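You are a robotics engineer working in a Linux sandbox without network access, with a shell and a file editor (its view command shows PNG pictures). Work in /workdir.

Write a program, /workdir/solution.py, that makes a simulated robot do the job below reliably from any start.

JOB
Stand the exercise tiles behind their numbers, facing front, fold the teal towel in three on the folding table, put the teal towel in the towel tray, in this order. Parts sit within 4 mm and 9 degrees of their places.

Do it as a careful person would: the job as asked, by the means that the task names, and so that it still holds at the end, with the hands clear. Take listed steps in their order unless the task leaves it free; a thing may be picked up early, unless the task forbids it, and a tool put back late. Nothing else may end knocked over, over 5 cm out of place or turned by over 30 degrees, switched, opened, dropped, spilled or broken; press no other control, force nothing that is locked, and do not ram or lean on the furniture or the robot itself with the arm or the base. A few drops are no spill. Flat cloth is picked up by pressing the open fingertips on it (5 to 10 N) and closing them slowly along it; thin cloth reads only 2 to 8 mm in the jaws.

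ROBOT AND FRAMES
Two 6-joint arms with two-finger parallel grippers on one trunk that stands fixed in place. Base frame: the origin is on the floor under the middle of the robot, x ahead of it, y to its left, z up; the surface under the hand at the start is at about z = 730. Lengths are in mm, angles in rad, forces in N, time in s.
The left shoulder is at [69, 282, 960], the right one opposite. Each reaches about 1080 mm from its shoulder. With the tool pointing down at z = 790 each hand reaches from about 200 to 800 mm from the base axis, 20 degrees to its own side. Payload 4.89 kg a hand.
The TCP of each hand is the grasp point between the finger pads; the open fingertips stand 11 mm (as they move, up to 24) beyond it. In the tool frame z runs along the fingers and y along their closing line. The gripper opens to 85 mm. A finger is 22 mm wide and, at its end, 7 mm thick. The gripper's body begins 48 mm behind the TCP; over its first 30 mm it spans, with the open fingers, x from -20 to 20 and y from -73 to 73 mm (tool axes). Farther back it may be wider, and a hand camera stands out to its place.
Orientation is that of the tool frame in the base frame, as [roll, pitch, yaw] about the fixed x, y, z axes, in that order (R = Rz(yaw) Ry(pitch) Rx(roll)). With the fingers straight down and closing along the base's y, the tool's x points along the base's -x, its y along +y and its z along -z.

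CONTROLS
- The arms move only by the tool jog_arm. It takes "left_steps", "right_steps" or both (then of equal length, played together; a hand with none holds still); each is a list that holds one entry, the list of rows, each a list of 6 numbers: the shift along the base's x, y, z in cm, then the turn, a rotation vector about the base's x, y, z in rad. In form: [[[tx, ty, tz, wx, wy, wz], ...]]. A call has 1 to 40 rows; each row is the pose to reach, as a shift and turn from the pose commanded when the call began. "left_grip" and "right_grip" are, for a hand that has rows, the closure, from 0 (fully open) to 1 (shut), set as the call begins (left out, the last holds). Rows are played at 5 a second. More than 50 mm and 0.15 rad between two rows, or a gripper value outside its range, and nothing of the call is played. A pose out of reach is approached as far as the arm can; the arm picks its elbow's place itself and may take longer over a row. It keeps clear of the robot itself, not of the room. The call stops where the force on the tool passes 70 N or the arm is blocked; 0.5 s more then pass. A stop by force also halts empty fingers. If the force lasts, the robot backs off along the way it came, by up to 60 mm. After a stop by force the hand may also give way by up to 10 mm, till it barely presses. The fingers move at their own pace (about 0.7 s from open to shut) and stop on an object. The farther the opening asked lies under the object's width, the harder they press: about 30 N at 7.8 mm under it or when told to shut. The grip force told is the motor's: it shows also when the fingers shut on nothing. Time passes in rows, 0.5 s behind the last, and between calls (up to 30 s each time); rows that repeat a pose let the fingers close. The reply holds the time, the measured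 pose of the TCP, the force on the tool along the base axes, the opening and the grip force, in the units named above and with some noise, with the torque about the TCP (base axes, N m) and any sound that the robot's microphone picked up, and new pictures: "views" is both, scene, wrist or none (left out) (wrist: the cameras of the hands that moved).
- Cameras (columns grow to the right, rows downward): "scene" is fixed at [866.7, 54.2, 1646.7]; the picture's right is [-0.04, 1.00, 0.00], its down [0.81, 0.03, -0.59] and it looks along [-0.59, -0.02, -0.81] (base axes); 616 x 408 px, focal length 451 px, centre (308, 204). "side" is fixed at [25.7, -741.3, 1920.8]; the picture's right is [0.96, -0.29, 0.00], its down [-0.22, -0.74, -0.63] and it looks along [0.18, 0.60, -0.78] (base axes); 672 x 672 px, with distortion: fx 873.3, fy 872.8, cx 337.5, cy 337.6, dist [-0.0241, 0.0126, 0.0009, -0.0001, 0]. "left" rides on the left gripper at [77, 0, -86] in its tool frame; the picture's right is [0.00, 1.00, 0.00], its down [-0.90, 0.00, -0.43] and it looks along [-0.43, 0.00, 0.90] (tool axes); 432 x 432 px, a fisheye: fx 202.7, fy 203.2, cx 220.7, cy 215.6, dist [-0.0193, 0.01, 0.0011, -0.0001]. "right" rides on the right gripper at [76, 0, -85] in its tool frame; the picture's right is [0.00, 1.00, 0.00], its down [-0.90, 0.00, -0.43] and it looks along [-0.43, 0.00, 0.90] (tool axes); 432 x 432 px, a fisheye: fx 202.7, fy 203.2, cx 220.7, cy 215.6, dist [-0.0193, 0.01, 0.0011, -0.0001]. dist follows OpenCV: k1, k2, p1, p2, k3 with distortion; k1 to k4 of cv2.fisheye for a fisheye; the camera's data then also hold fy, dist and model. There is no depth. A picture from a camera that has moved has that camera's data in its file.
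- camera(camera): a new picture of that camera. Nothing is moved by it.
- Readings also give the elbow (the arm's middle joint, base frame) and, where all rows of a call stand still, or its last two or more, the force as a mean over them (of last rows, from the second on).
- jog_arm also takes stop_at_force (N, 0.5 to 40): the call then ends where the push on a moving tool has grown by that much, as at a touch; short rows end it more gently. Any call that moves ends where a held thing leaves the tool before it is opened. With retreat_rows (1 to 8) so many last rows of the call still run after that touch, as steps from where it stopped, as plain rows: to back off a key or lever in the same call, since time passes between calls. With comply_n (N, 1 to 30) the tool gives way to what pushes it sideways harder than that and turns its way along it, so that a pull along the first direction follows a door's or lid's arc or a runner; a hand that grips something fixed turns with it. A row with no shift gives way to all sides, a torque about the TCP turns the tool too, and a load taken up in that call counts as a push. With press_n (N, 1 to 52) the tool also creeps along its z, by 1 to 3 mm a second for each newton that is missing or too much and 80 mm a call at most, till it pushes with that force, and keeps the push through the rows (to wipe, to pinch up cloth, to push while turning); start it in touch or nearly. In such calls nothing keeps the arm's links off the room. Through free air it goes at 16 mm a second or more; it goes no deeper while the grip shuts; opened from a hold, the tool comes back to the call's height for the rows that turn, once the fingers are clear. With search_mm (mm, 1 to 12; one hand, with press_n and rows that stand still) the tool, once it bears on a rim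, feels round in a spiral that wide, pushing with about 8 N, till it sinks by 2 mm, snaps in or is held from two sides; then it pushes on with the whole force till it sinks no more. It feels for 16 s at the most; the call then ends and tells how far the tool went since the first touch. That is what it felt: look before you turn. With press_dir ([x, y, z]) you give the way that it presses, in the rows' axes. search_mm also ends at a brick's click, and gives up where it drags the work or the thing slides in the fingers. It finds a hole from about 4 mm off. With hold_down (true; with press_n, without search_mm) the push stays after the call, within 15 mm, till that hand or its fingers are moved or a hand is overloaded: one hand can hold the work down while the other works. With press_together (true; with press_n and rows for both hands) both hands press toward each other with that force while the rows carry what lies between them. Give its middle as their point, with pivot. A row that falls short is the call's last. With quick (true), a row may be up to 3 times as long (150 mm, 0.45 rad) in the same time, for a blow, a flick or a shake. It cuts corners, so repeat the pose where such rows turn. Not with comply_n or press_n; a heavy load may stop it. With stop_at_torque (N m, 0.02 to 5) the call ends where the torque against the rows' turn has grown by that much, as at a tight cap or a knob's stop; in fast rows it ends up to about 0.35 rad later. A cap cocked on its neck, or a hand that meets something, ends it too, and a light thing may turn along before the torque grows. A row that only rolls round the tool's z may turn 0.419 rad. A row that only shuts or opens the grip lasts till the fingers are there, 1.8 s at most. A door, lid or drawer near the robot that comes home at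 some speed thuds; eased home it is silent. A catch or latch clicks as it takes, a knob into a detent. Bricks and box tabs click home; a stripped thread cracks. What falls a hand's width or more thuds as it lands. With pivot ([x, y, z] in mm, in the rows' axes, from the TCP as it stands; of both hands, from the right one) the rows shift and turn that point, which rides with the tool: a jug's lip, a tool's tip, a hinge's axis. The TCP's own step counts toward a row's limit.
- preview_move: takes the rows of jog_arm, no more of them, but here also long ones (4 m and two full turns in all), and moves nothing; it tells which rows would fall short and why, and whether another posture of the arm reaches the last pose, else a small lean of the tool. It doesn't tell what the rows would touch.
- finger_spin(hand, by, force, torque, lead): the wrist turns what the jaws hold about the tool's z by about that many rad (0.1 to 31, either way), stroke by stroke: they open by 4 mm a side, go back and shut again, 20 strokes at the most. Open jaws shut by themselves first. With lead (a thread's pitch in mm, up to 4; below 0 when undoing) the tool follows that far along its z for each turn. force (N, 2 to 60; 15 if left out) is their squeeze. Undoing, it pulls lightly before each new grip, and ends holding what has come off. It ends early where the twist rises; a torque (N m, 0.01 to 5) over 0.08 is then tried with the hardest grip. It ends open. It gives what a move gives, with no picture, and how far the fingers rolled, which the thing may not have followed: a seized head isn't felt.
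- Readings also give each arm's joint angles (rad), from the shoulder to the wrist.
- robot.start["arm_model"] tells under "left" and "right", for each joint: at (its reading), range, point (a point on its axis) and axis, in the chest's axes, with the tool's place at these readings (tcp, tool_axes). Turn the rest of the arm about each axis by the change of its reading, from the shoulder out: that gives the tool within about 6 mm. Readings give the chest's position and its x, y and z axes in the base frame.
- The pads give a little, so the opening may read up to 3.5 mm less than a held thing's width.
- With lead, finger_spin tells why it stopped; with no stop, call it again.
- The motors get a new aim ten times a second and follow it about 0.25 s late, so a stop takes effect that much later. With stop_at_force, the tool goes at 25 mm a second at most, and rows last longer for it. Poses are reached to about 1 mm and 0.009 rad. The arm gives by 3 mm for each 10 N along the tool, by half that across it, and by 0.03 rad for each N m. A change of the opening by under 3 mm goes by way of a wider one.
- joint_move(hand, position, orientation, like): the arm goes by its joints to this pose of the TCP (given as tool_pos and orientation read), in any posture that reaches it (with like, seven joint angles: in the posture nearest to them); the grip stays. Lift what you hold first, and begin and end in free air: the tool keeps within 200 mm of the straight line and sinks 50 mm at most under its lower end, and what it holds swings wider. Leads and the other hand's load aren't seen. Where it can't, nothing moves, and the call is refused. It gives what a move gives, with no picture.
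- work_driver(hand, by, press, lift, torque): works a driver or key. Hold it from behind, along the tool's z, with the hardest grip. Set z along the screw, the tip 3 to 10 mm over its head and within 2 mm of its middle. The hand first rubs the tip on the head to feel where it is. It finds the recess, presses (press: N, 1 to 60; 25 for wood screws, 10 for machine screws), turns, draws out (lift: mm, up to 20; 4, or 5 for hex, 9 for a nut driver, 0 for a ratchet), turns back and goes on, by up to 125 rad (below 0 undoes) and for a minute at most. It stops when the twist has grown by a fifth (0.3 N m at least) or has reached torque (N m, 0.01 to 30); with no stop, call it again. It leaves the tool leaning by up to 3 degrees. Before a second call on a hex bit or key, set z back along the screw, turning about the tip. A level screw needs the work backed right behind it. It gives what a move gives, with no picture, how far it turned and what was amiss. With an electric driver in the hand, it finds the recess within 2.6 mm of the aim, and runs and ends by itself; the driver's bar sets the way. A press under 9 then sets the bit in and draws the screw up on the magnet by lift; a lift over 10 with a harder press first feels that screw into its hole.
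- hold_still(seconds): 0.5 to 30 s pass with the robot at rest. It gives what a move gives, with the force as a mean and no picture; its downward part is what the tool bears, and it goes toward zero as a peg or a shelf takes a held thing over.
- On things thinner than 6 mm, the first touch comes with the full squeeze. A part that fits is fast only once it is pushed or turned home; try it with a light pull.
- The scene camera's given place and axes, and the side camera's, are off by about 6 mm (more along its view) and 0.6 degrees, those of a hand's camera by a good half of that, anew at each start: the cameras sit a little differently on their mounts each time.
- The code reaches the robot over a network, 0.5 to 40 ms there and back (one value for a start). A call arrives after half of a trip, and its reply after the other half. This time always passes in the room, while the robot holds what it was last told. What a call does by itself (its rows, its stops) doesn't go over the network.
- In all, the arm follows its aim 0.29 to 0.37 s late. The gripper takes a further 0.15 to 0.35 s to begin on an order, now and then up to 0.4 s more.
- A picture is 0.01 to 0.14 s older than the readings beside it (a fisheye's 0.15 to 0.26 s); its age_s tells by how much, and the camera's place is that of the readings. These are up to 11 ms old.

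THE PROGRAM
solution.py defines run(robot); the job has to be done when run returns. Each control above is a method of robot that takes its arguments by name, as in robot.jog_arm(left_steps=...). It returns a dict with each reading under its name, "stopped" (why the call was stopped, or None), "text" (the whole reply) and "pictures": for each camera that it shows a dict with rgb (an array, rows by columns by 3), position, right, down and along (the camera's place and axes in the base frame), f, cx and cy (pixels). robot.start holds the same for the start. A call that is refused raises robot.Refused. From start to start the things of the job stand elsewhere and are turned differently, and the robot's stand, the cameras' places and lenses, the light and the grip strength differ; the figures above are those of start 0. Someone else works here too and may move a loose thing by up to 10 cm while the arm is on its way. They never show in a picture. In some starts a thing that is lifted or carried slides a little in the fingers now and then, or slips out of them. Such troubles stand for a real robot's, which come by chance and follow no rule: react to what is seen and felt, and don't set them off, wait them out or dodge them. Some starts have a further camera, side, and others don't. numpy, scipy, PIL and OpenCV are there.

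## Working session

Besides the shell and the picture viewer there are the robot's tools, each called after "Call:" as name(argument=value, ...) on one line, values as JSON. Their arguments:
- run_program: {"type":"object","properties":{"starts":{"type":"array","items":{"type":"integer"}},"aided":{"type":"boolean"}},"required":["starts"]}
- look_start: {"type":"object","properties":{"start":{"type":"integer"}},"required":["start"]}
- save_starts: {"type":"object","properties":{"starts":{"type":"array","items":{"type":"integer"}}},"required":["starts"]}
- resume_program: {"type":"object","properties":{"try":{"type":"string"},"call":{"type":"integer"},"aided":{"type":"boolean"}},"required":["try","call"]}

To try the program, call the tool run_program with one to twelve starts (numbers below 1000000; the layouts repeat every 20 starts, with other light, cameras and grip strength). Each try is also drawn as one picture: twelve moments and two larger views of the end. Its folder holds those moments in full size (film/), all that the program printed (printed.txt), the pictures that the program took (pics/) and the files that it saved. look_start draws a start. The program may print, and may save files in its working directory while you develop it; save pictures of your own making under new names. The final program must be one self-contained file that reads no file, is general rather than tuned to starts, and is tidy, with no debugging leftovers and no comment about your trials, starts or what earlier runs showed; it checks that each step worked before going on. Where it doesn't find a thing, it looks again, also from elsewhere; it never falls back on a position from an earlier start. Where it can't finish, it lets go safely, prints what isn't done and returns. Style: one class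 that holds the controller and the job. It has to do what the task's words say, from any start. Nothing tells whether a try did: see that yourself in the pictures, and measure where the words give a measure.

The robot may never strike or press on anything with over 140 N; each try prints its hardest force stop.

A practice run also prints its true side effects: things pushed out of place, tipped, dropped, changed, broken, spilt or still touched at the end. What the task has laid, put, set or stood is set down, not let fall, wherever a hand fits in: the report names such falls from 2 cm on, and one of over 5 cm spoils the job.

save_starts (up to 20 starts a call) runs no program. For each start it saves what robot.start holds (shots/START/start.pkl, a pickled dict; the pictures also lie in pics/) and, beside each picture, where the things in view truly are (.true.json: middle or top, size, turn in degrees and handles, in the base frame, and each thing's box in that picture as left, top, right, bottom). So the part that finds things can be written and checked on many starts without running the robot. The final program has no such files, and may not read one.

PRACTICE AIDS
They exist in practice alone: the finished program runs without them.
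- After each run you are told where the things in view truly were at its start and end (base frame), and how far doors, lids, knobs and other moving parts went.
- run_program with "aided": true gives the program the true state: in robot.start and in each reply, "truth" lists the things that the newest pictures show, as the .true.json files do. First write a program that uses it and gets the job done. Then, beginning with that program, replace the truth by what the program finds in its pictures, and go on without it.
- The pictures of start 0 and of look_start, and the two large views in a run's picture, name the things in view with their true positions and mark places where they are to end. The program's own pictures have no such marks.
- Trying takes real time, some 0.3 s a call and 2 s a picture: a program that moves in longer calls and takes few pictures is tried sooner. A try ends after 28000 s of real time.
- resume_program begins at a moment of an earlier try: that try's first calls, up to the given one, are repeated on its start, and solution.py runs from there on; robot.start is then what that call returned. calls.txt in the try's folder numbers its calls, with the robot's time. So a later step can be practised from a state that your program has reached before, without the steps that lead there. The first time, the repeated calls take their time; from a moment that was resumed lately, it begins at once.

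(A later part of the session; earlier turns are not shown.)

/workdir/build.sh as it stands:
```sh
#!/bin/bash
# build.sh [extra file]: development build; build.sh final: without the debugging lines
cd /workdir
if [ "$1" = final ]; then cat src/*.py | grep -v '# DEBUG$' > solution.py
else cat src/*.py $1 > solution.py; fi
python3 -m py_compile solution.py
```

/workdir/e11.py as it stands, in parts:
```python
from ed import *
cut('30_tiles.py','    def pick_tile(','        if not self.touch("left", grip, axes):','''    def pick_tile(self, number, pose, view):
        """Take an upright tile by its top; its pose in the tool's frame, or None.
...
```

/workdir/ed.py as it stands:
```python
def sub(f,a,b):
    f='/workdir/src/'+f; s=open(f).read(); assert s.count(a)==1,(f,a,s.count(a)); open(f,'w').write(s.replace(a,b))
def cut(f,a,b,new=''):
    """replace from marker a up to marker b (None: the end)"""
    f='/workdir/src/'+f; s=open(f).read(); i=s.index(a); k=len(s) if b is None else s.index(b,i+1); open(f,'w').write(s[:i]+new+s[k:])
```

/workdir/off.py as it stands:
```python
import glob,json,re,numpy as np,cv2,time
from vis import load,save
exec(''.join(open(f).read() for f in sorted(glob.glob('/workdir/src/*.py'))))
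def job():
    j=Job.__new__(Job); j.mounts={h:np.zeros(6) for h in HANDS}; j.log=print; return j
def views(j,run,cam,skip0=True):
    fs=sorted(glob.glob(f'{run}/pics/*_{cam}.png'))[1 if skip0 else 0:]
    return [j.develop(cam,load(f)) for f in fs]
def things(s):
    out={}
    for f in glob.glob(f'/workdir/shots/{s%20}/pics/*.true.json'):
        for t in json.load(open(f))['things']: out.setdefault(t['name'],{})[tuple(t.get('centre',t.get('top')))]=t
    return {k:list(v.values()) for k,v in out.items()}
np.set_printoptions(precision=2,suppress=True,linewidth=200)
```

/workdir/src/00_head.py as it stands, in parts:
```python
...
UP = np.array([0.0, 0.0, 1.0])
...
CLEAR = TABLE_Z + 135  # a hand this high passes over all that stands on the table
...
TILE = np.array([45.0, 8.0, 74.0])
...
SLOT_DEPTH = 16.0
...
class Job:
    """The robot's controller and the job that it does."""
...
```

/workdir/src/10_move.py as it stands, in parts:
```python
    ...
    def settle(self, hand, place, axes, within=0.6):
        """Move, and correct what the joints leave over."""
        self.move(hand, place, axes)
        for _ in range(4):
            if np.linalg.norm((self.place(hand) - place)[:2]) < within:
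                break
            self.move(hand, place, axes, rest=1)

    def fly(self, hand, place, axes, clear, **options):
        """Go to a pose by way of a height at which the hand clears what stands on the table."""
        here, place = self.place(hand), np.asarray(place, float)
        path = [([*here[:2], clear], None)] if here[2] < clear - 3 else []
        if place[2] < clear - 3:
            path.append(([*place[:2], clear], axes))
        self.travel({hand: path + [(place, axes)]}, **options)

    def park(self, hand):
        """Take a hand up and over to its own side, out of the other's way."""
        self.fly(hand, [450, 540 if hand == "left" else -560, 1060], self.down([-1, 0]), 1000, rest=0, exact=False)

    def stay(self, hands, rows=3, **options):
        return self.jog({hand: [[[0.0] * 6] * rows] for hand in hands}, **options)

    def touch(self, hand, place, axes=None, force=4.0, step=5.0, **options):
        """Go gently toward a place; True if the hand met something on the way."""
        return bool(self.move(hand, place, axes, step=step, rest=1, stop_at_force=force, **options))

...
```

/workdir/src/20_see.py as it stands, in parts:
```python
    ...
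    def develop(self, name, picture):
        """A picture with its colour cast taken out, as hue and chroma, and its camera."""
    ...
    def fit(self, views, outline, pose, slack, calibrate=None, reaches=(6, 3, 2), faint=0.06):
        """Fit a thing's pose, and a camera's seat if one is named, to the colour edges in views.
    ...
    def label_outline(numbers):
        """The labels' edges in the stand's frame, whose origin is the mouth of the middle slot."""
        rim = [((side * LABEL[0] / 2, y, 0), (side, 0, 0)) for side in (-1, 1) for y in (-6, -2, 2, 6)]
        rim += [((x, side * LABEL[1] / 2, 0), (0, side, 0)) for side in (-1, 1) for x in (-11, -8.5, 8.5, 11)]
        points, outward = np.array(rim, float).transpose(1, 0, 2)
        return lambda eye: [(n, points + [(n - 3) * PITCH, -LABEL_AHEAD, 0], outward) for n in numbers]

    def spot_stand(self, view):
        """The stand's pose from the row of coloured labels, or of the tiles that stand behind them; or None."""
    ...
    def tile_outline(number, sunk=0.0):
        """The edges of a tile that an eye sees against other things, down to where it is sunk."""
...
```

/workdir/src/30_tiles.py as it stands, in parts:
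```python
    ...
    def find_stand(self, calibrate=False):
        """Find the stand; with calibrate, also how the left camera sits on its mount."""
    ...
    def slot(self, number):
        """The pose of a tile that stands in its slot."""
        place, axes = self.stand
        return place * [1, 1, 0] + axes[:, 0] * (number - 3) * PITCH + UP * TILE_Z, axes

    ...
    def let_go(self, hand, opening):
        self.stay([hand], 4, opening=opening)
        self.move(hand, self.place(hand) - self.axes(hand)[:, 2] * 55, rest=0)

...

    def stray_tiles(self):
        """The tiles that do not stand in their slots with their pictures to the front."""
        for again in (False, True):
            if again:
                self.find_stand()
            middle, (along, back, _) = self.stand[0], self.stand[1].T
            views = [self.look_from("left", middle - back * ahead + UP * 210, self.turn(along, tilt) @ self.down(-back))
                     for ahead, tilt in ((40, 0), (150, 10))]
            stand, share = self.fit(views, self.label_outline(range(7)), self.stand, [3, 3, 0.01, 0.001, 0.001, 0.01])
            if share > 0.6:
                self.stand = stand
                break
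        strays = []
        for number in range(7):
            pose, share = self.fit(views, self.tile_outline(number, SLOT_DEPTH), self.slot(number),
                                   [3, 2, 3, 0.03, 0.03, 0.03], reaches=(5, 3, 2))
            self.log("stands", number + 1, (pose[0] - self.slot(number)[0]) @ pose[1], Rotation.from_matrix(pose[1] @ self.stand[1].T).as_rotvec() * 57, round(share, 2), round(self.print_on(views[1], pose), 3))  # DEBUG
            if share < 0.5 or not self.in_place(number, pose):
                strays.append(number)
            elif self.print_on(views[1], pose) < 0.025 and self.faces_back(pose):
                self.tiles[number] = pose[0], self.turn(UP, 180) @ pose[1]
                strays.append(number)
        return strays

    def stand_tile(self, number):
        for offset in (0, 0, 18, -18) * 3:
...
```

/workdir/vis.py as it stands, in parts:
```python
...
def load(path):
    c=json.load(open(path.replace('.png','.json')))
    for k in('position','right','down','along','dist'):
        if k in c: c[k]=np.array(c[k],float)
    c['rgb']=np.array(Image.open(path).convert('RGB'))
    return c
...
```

View /workdir/runs/050_start2163/film.png

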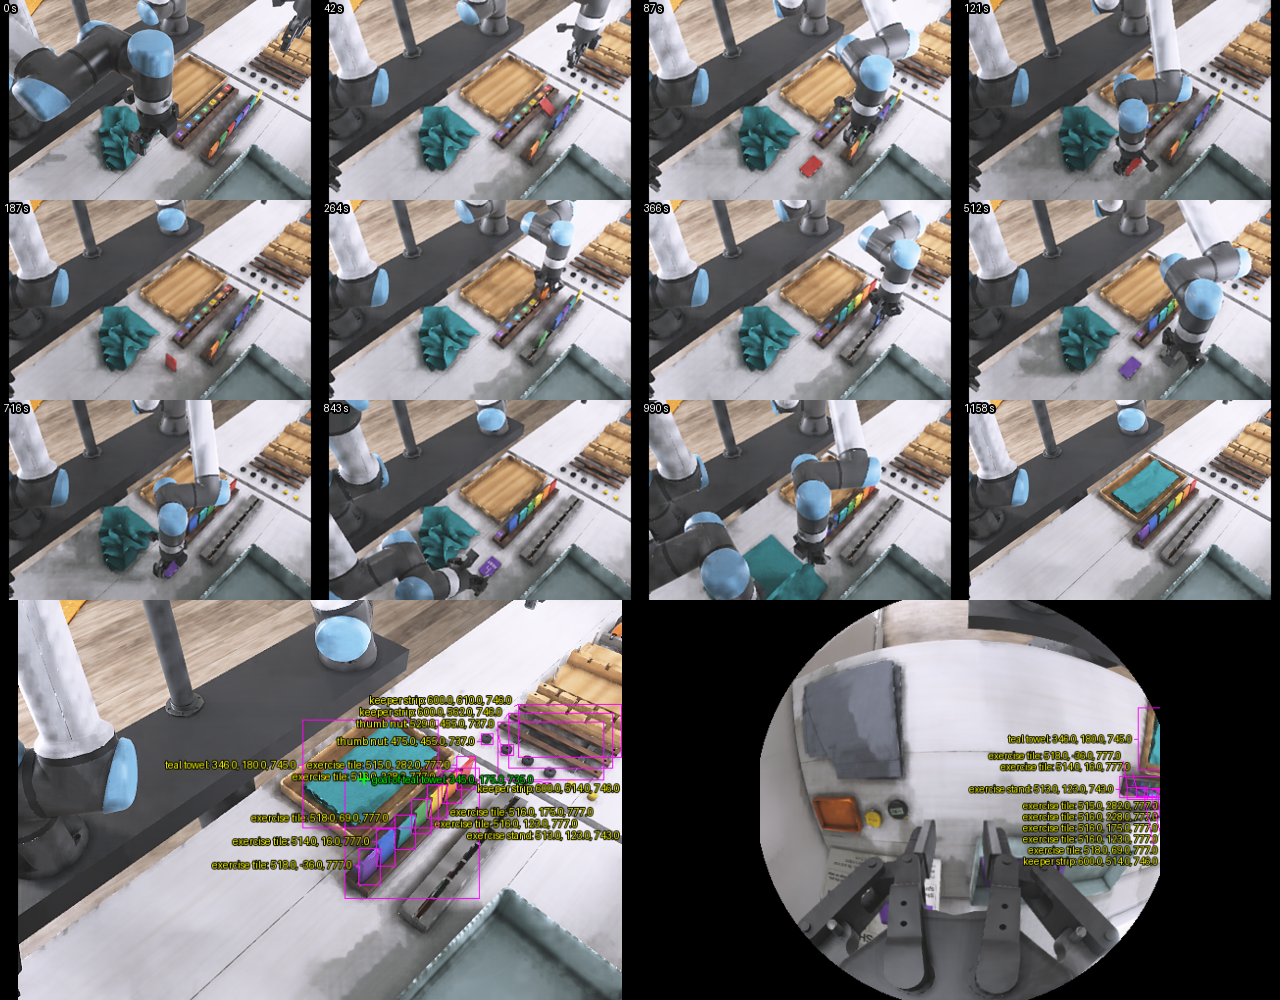

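```bash
cd /workdir && cat > t46.py <<'E'
from off import *
import sys
j=job(); j.tiles={}
for d in sorted(sum((glob.glob(f'runs/{r}_start*') for r in sys.argv[1:]),[])):
    fs=sorted(glob.glob(d+'/pics/*_left.png'))[1:]
    j.mounts['left']=np.zeros(6)
    V=[j.develop('left',load(f)) for f in fs[:5]]
    r=j.spot_stand(V[-1]) or j.spot_stand(V[0])
    j.fit(V,j.label_outline(range(7)),r,[10,10,.5,.001,.001,.05],'left',(8,4,2,2))
    V=[j.develop('left',load(f)) for f in fs[-2:]]
    st=j.spot_stand(V[0])
    j.stand,sh=j.fit(V,j.label_outline(range(7)),st,[3,3,.01,.001,.001,.01])
    o=[];t=[]
    for n in range(7):
        p,s=j.fit(V,j.tile_outline(n,SLOT_DEPTH),j.slot(n),[3,2,3,.03,.03,.03],reaches=(5,3,2))
        o.append((p[0]-j.slot(n)[0])@j.stand[1]); t.append(Rotation.from_matrix(j.stand[1].T@p[1]).as_rotvec()*57.3)
    o=np.array(o);t=np.array(t)
    with np.printoptions(precision=1,floatmode='fixed'): print(d[5:].ljust(13),'y',o[:,1],'tilt',t[:,0],'max x,z',np.abs(o).max(0)[[0,2]],'max roll,yaw',np.abs(t).max(0)[1:])
E
python3 t46.py 043 044 050
```

```text
043_start1001 y [-0.5 -0.4  0.4  0.5 -0.0 -2.2 -1.2] tilt [-0.2 -3.0 -0.8  0.8 -0.7 -1.8 -1.3] max x,z [1.3 1.2] max roll,yaw [1.0 1.3]
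043_start1023 y [-1.6  0.5  0.4 -0.5 -0.6 -0.7  0.3] tilt [-1.8 -2.4 -0.5  0.7 -0.2 -1.2 -0.1] max x,z [1.9 1.5] max roll,yaw [2.0 2.8]
043_start1045 y [-1.5  0.3  0.7  1.1 -0.6 -1.7 -0.8] tilt [-2.5 -2.1 -0.3  1.5 -0.8 -2.4 -0.2] max x,z [2.0 0.7] max roll,yaw [1.3 1.6]
043_start1068 y [-1.5 -0.8  1.1 -0.1 -0.6 -2.6 -0.4] tilt [-1.4 -2.1 -0.4  1.7 -0.0 -2.0 -1.4] max x,z [1.0 1.8] max roll,yaw [1.7 1.2]
043_start1090 y [-1.6 -0.5  1.4  1.2  0.5 -1.2 -0.3] tilt [-1.9 -2.3  0.7  0.7 -0.4 -2.6 -0.9] max x,z [1.4 1.5] max roll,yaw [1.3 1.3]
043_start1112 y [ 0.5 -0.2  0.6  1.0  0.8 -1.4 -1.3] tilt [-0.1 -1.3 -0.8  1.8  0.1 -1.2 -0.9] max x,z [2.0 0.7] max roll,yaw [1.2 1.0]
043_start1133 y [-0.5 -0.8 -0.3 -0.6 -0.8 -2.5 -1.3] tilt [-0.4 -1.9 -0.4  0.7 -0.6 -1.7 -0.2] max x,z [1.7 0.9] max roll,yaw [0.8 1.3]
043_start1155 y [-0.2 -0.7 -1.0 -0.4 -0.9 -2.1 -1.6] tilt [ 0.1 -1.7 -0.9  1.1  0.2 -2.3 -0.3] max x,z [1.6 0.9] max roll,yaw [1.4 1.7]
043_start1176 y [ 0.4 -0.7  0.7 -0.3 -0.9 -1.0 -1.0] tilt [-0.6 -1.0 -0.5  0.8 -1.0 -0.8 -0.5] max x,z [1.0 1.0] max roll,yaw [0.9 0.9]
043_start1198 y [-0.6 -0.4 -0.2  1.1 -0.3 -1.0 -1.1] tilt [-1.8 -3.1 -0.6  1.8 -0.2 -1.1 -0.0] max x,z [1.3 0.8] max roll,yaw [0.8 1.4]
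043_start1219 y [-0.6 -0.7  0.2  0.1 -0.1 -1.4 -1.0] tilt [-1.6 -2.2 -0.9  1.4 -0.1 -2.0 -0.4] max x,z [1.3 0.7] max roll,yaw [1.9 1.6]
043_start1234 y [-0.4 -0.4  0.1  0.9  0.1 -1.7  0.5] tilt [-1.7 -2.5 -0.6  1.5 -0.4 -2.7  0.3] max x,z [1.8 0.9] max roll,yaw [1.5 2.2]
044_start2000 y [-0.5 -0.7  0.3  0.5 -0.2 -2.7 -0.2] tilt [-0.5 -2.5 -0.7  2.1  0.1 -2.9 -1.1] max x,z [1.4 1.1] max roll,yaw [2.1 1.5]
044_start2022 y [ 0.9 -0.5  0.7  1.3 -0.3 -2.2 -1.5] tilt [-0.7 -1.6  0.5  2.4  0.1 -2.1 -0.6] max x,z [0.9 0.8] max roll,yaw [0.8 1.5]
044_start2044 y [ 0.5 -0.6  1.5  0.5 -1.2 -0.8 -1.5] tilt [-1.0 -1.5  0.5  1.7 -0.6 -0.9 -0.6] max x,z [1.1 1.3] max roll,yaw [1.1 1.0]
044_start2066 y [-0.8 -0.8  0.5  0.4 -0.6 -0.3 -1.0] tilt [-0.1 -2.3 -0.2  1.6  0.1 -1.0 -0.4] max x,z [1.5 1.2] max roll,yaw [1.5 1.5]
044_start2087 y [-0.2 -1.1 -0.5  0.2 -0.5 -2.5 -1.4] tilt [-1.3 -2.6 -0.0  1.7 -0.4 -1.4 -0.5] max x,z [1.1 0.9] max roll,yaw [1.7 1.7]
044_start2109 y [-1.9  1.0 -0.1 -0.0 -1.1 -1.4 -1.1] tilt [-2.1 -1.3 -0.5  1.0 -1.4 -2.2 -1.0] max x,z [2.0 1.8] max roll,yaw [2.0 2.8]
044_start2131 y [-1.0 -0.8 -0.2  1.0 -0.5 -2.1 -1.7] tilt [-1.0 -2.8 -0.3  1.0 -0.1 -2.5 -1.0] max x,z [2.3 1.2] max roll,yaw [2.4 2.3]
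044_start2157 y [-1.8 -0.0  0.8  0.8 -0.7 -0.1 -0.4] tilt [-2.3 -0.8 -1.9  0.8 -0.6 -0.6 -1.1] max x,z [1.9 1.2] max roll,yaw [1.7 2.5]
044_start2163 y [ 1.1 -3.2  1.1  1.1 -0.4 -1.7 -1.5] tilt [ 0.6 -2.3 -0.1  2.4 -1.0 -2.7 -1.3] max x,z [4.5 9.1] max roll,yaw [4.8 1.7]
044_start2188 y [-0.5 -1.3  0.8  1.7  0.0 -1.7 -0.4] tilt [-0.4 -1.7 -1.0  1.9  0.3 -2.3 -0.5] max x,z [1.1 1.6] max roll,yaw [1.4 1.5]
044_start2210 y [-1.3  1.4  0.3  0.5 -0.0 -1.0 -1.8] tilt [-1.6 -1.5 -1.4  0.9 -0.0 -2.1 -1.8] max x,z [3.1 1.1] max roll,yaw [1.8 1.7]
044_start2235 y [-0.2 -1.1  0.1 -0.1  0.2 -1.9 -1.0] tilt [ 0.5 -2.5 -1.4  1.0 -0.2 -2.3 -0.5] max x,z [1.2 0.7] max roll,yaw [1.1 1.6]
050_start2163 y [-1.3 -0.3 -0.1  0.5 -0.1 -3.4 -0.7] tilt [-1.2 -1.9  0.5  2.2 -1.0  7.1 -1.2] max x,z [1.3 0.9] max roll,yaw [1.1 1.8]
```

```bash
cd /workdir && python3 - <<'E'
from ed import *
f='30_tiles.py'
sub(f,'''    def stray_tiles(self):
        """The tiles that do not stand in their slots with their pictures to the front."""
''','''    def straighten(self, number):
        """Close the fingers on a tile that leans in its slot, where it should stand."""
        place, axes = self.slot(number)
        grip, tool = place + UP * (TILE[2] / 2 - 11), axes * [1, -1, -1]
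        self.fly("left", grip + UP * 45, tool, CLEAR, opening=38)
        if not self.touch("left", grip, tool):
            self.settle("left", grip, tool)
            self.stay(["left"], 5, opening=0)
        self.let_go("left", 38)

    def stray_tiles(self, mend=True):
        """The tiles that do not stand in their slots facing front; with mend, leaning ones are first set straight."""
''')
sub(f,'''        strays = []
''','''        strays, leaning = [], []
''')
sub(f,'''                strays.append(number)
        return strays
''','''                strays.append(number)
            elif mend and abs(pose[1][:, 2] @ self.stand[1][:, 1]) > np.sin(np.radians(5)):
                leaning.append(number)
        for number in leaning:
            self.straighten(number)
        return self.stray_tiles(mend=False) if leaning else strays
''')
E
cat > x14.py <<'E'
def run(robot):
    j = Job(robot); j.find_stand(calibrate=True); print(j.stray_tiles()); j.park("left")
E
./build.sh x14.py; tail -8 runs/050_start2163/calls.txt
```

```text
508 1147.6 s jog_arm
509 1147.6 s camera
510 1150.6 s jog_arm
511 1150.6 s camera
512 1152.6 s jog_arm
513 1152.6 s camera
514 1154.2 s jog_arm
515 1157.7 s jog_arm
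```

Call:
resume_program(try="050_start2163", call=515)

```text
start 2163: the program ran to its end; ended at 1207 s after 25 calls; force stops 0; side effects: none; picture: runs/051_start2163/film.png
truly, at the start (base frame, mm): exercise stand middle [513.0, 122.0, 743.0], turned -89.0 degrees; exercise tile middle [632.0, 86.0, 777.0], turned -88.0 degrees; exercise tile middle [635.0, -20.0, 777.0], turned -88.0 degrees; exercise tile middle [625.0, 298.0, 777.0], turned -88.0 degrees; exercise tile middle [633.0, 33.0, 777.0], turned -88.0 degrees; exercise tile middle [626.0, 245.0, 777.0], turned -88.0 degrees; exercise tile middle [630.0, 139.0, 777.0], turned -88.0 degrees; exercise tile middle [628.0, 192.0, 777.0], turned -88.0 degrees; teal towel middle [351.0, -201.0, 750.0], its own corners [[349.0, -227.0, 733.0], [418.0, -303.0, 737.0], [436.0, -81.0, 743.0], [172.0, -141.0, 733.0]], 33% lying open; folding table top [585.0, -345.0, 730.0], turned -90.0 degrees; towel tray top [345.0, 175.0, 735.0], turned -90.0 degrees; wash basket middle [816.0, -228.0, 772.0], turned -94.0 degrees; purple shorts middle [800.0, -357.0, 768.0], its own corners (two of the hem, then the upper outer ends) [[756.0, -343.0, 736.0], [756.0, -474.0, 736.0], [860.0, -479.0, 741.0], [896.0, -333.0, 737.0]], the middle of its top edge [816.0, -434.0, 736.0], 18% lying open; tile holder middle [626.0, 139.0, 743.0], turned -88.0 degrees; thumb nut middle [637.0, 455.0, 737.0], turned -90.0 degrees; press cap middle [688.0, 455.0, 738.0], turned -90.0 degrees
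truly, at the end (base frame, mm): exercise stand middle [513.0, 123.0, 743.0], turned -90.0 degrees; exercise tile middle [515.0, 282.0, 777.0], turned -90.0 degrees; exercise tile middle [516.0, 228.0, 777.0], turned -90.0 degrees; exercise tile middle [516.0, 175.0, 777.0], turned -90.0 degrees; exercise tile middle [516.0, 123.0, 777.0], turned -90.0 degrees; exercise tile middle [518.0, 69.0, 777.0], turned -90.0 degrees; exercise tile middle [518.0, 17.0, 777.0], turned -89.0 degrees; exercise tile middle [518.0, -36.0, 777.0], turned -90.0 degrees; teal towel middle [346.0, 180.0, 745.0], its own corners [[280.0, 42.0, 749.0], [287.0, 320.0, 745.0], [422.0, 327.0, 746.0], [425.0, 36.0, 749.0]], 33% lying open; folding table top [585.0, -345.0, 730.0], turned -90.0 degrees; towel tray top [345.0, 175.0, 735.0], turned -90.0 degrees; thumb nut middle [475.0, 455.0, 737.0], turned -90.0 degrees; thumb nut middle [529.0, 455.0, 737.0], turned -90.0 degrees; keeper strip middle [600.0, 562.0, 746.0], turned -90.0 degrees; keeper strip middle [600.0, 514.0, 746.0], turned -90.0 degrees; keeper strip middle [600.0, 610.0, 746.0], turned -90.0 degrees
[]
```

```bash
cd /workdir && ./build.sh final && awk 'length>120' solution.py; grep -n -i "debug\|truth\|open(\|self.log\|self.snap\|self.mark\|self.calls" solution.py; cp solution.py keep/final_052.py && mkdir -p keep/src_052 && cp src/* keep/src_052/ && echo built
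```

```text
built
```

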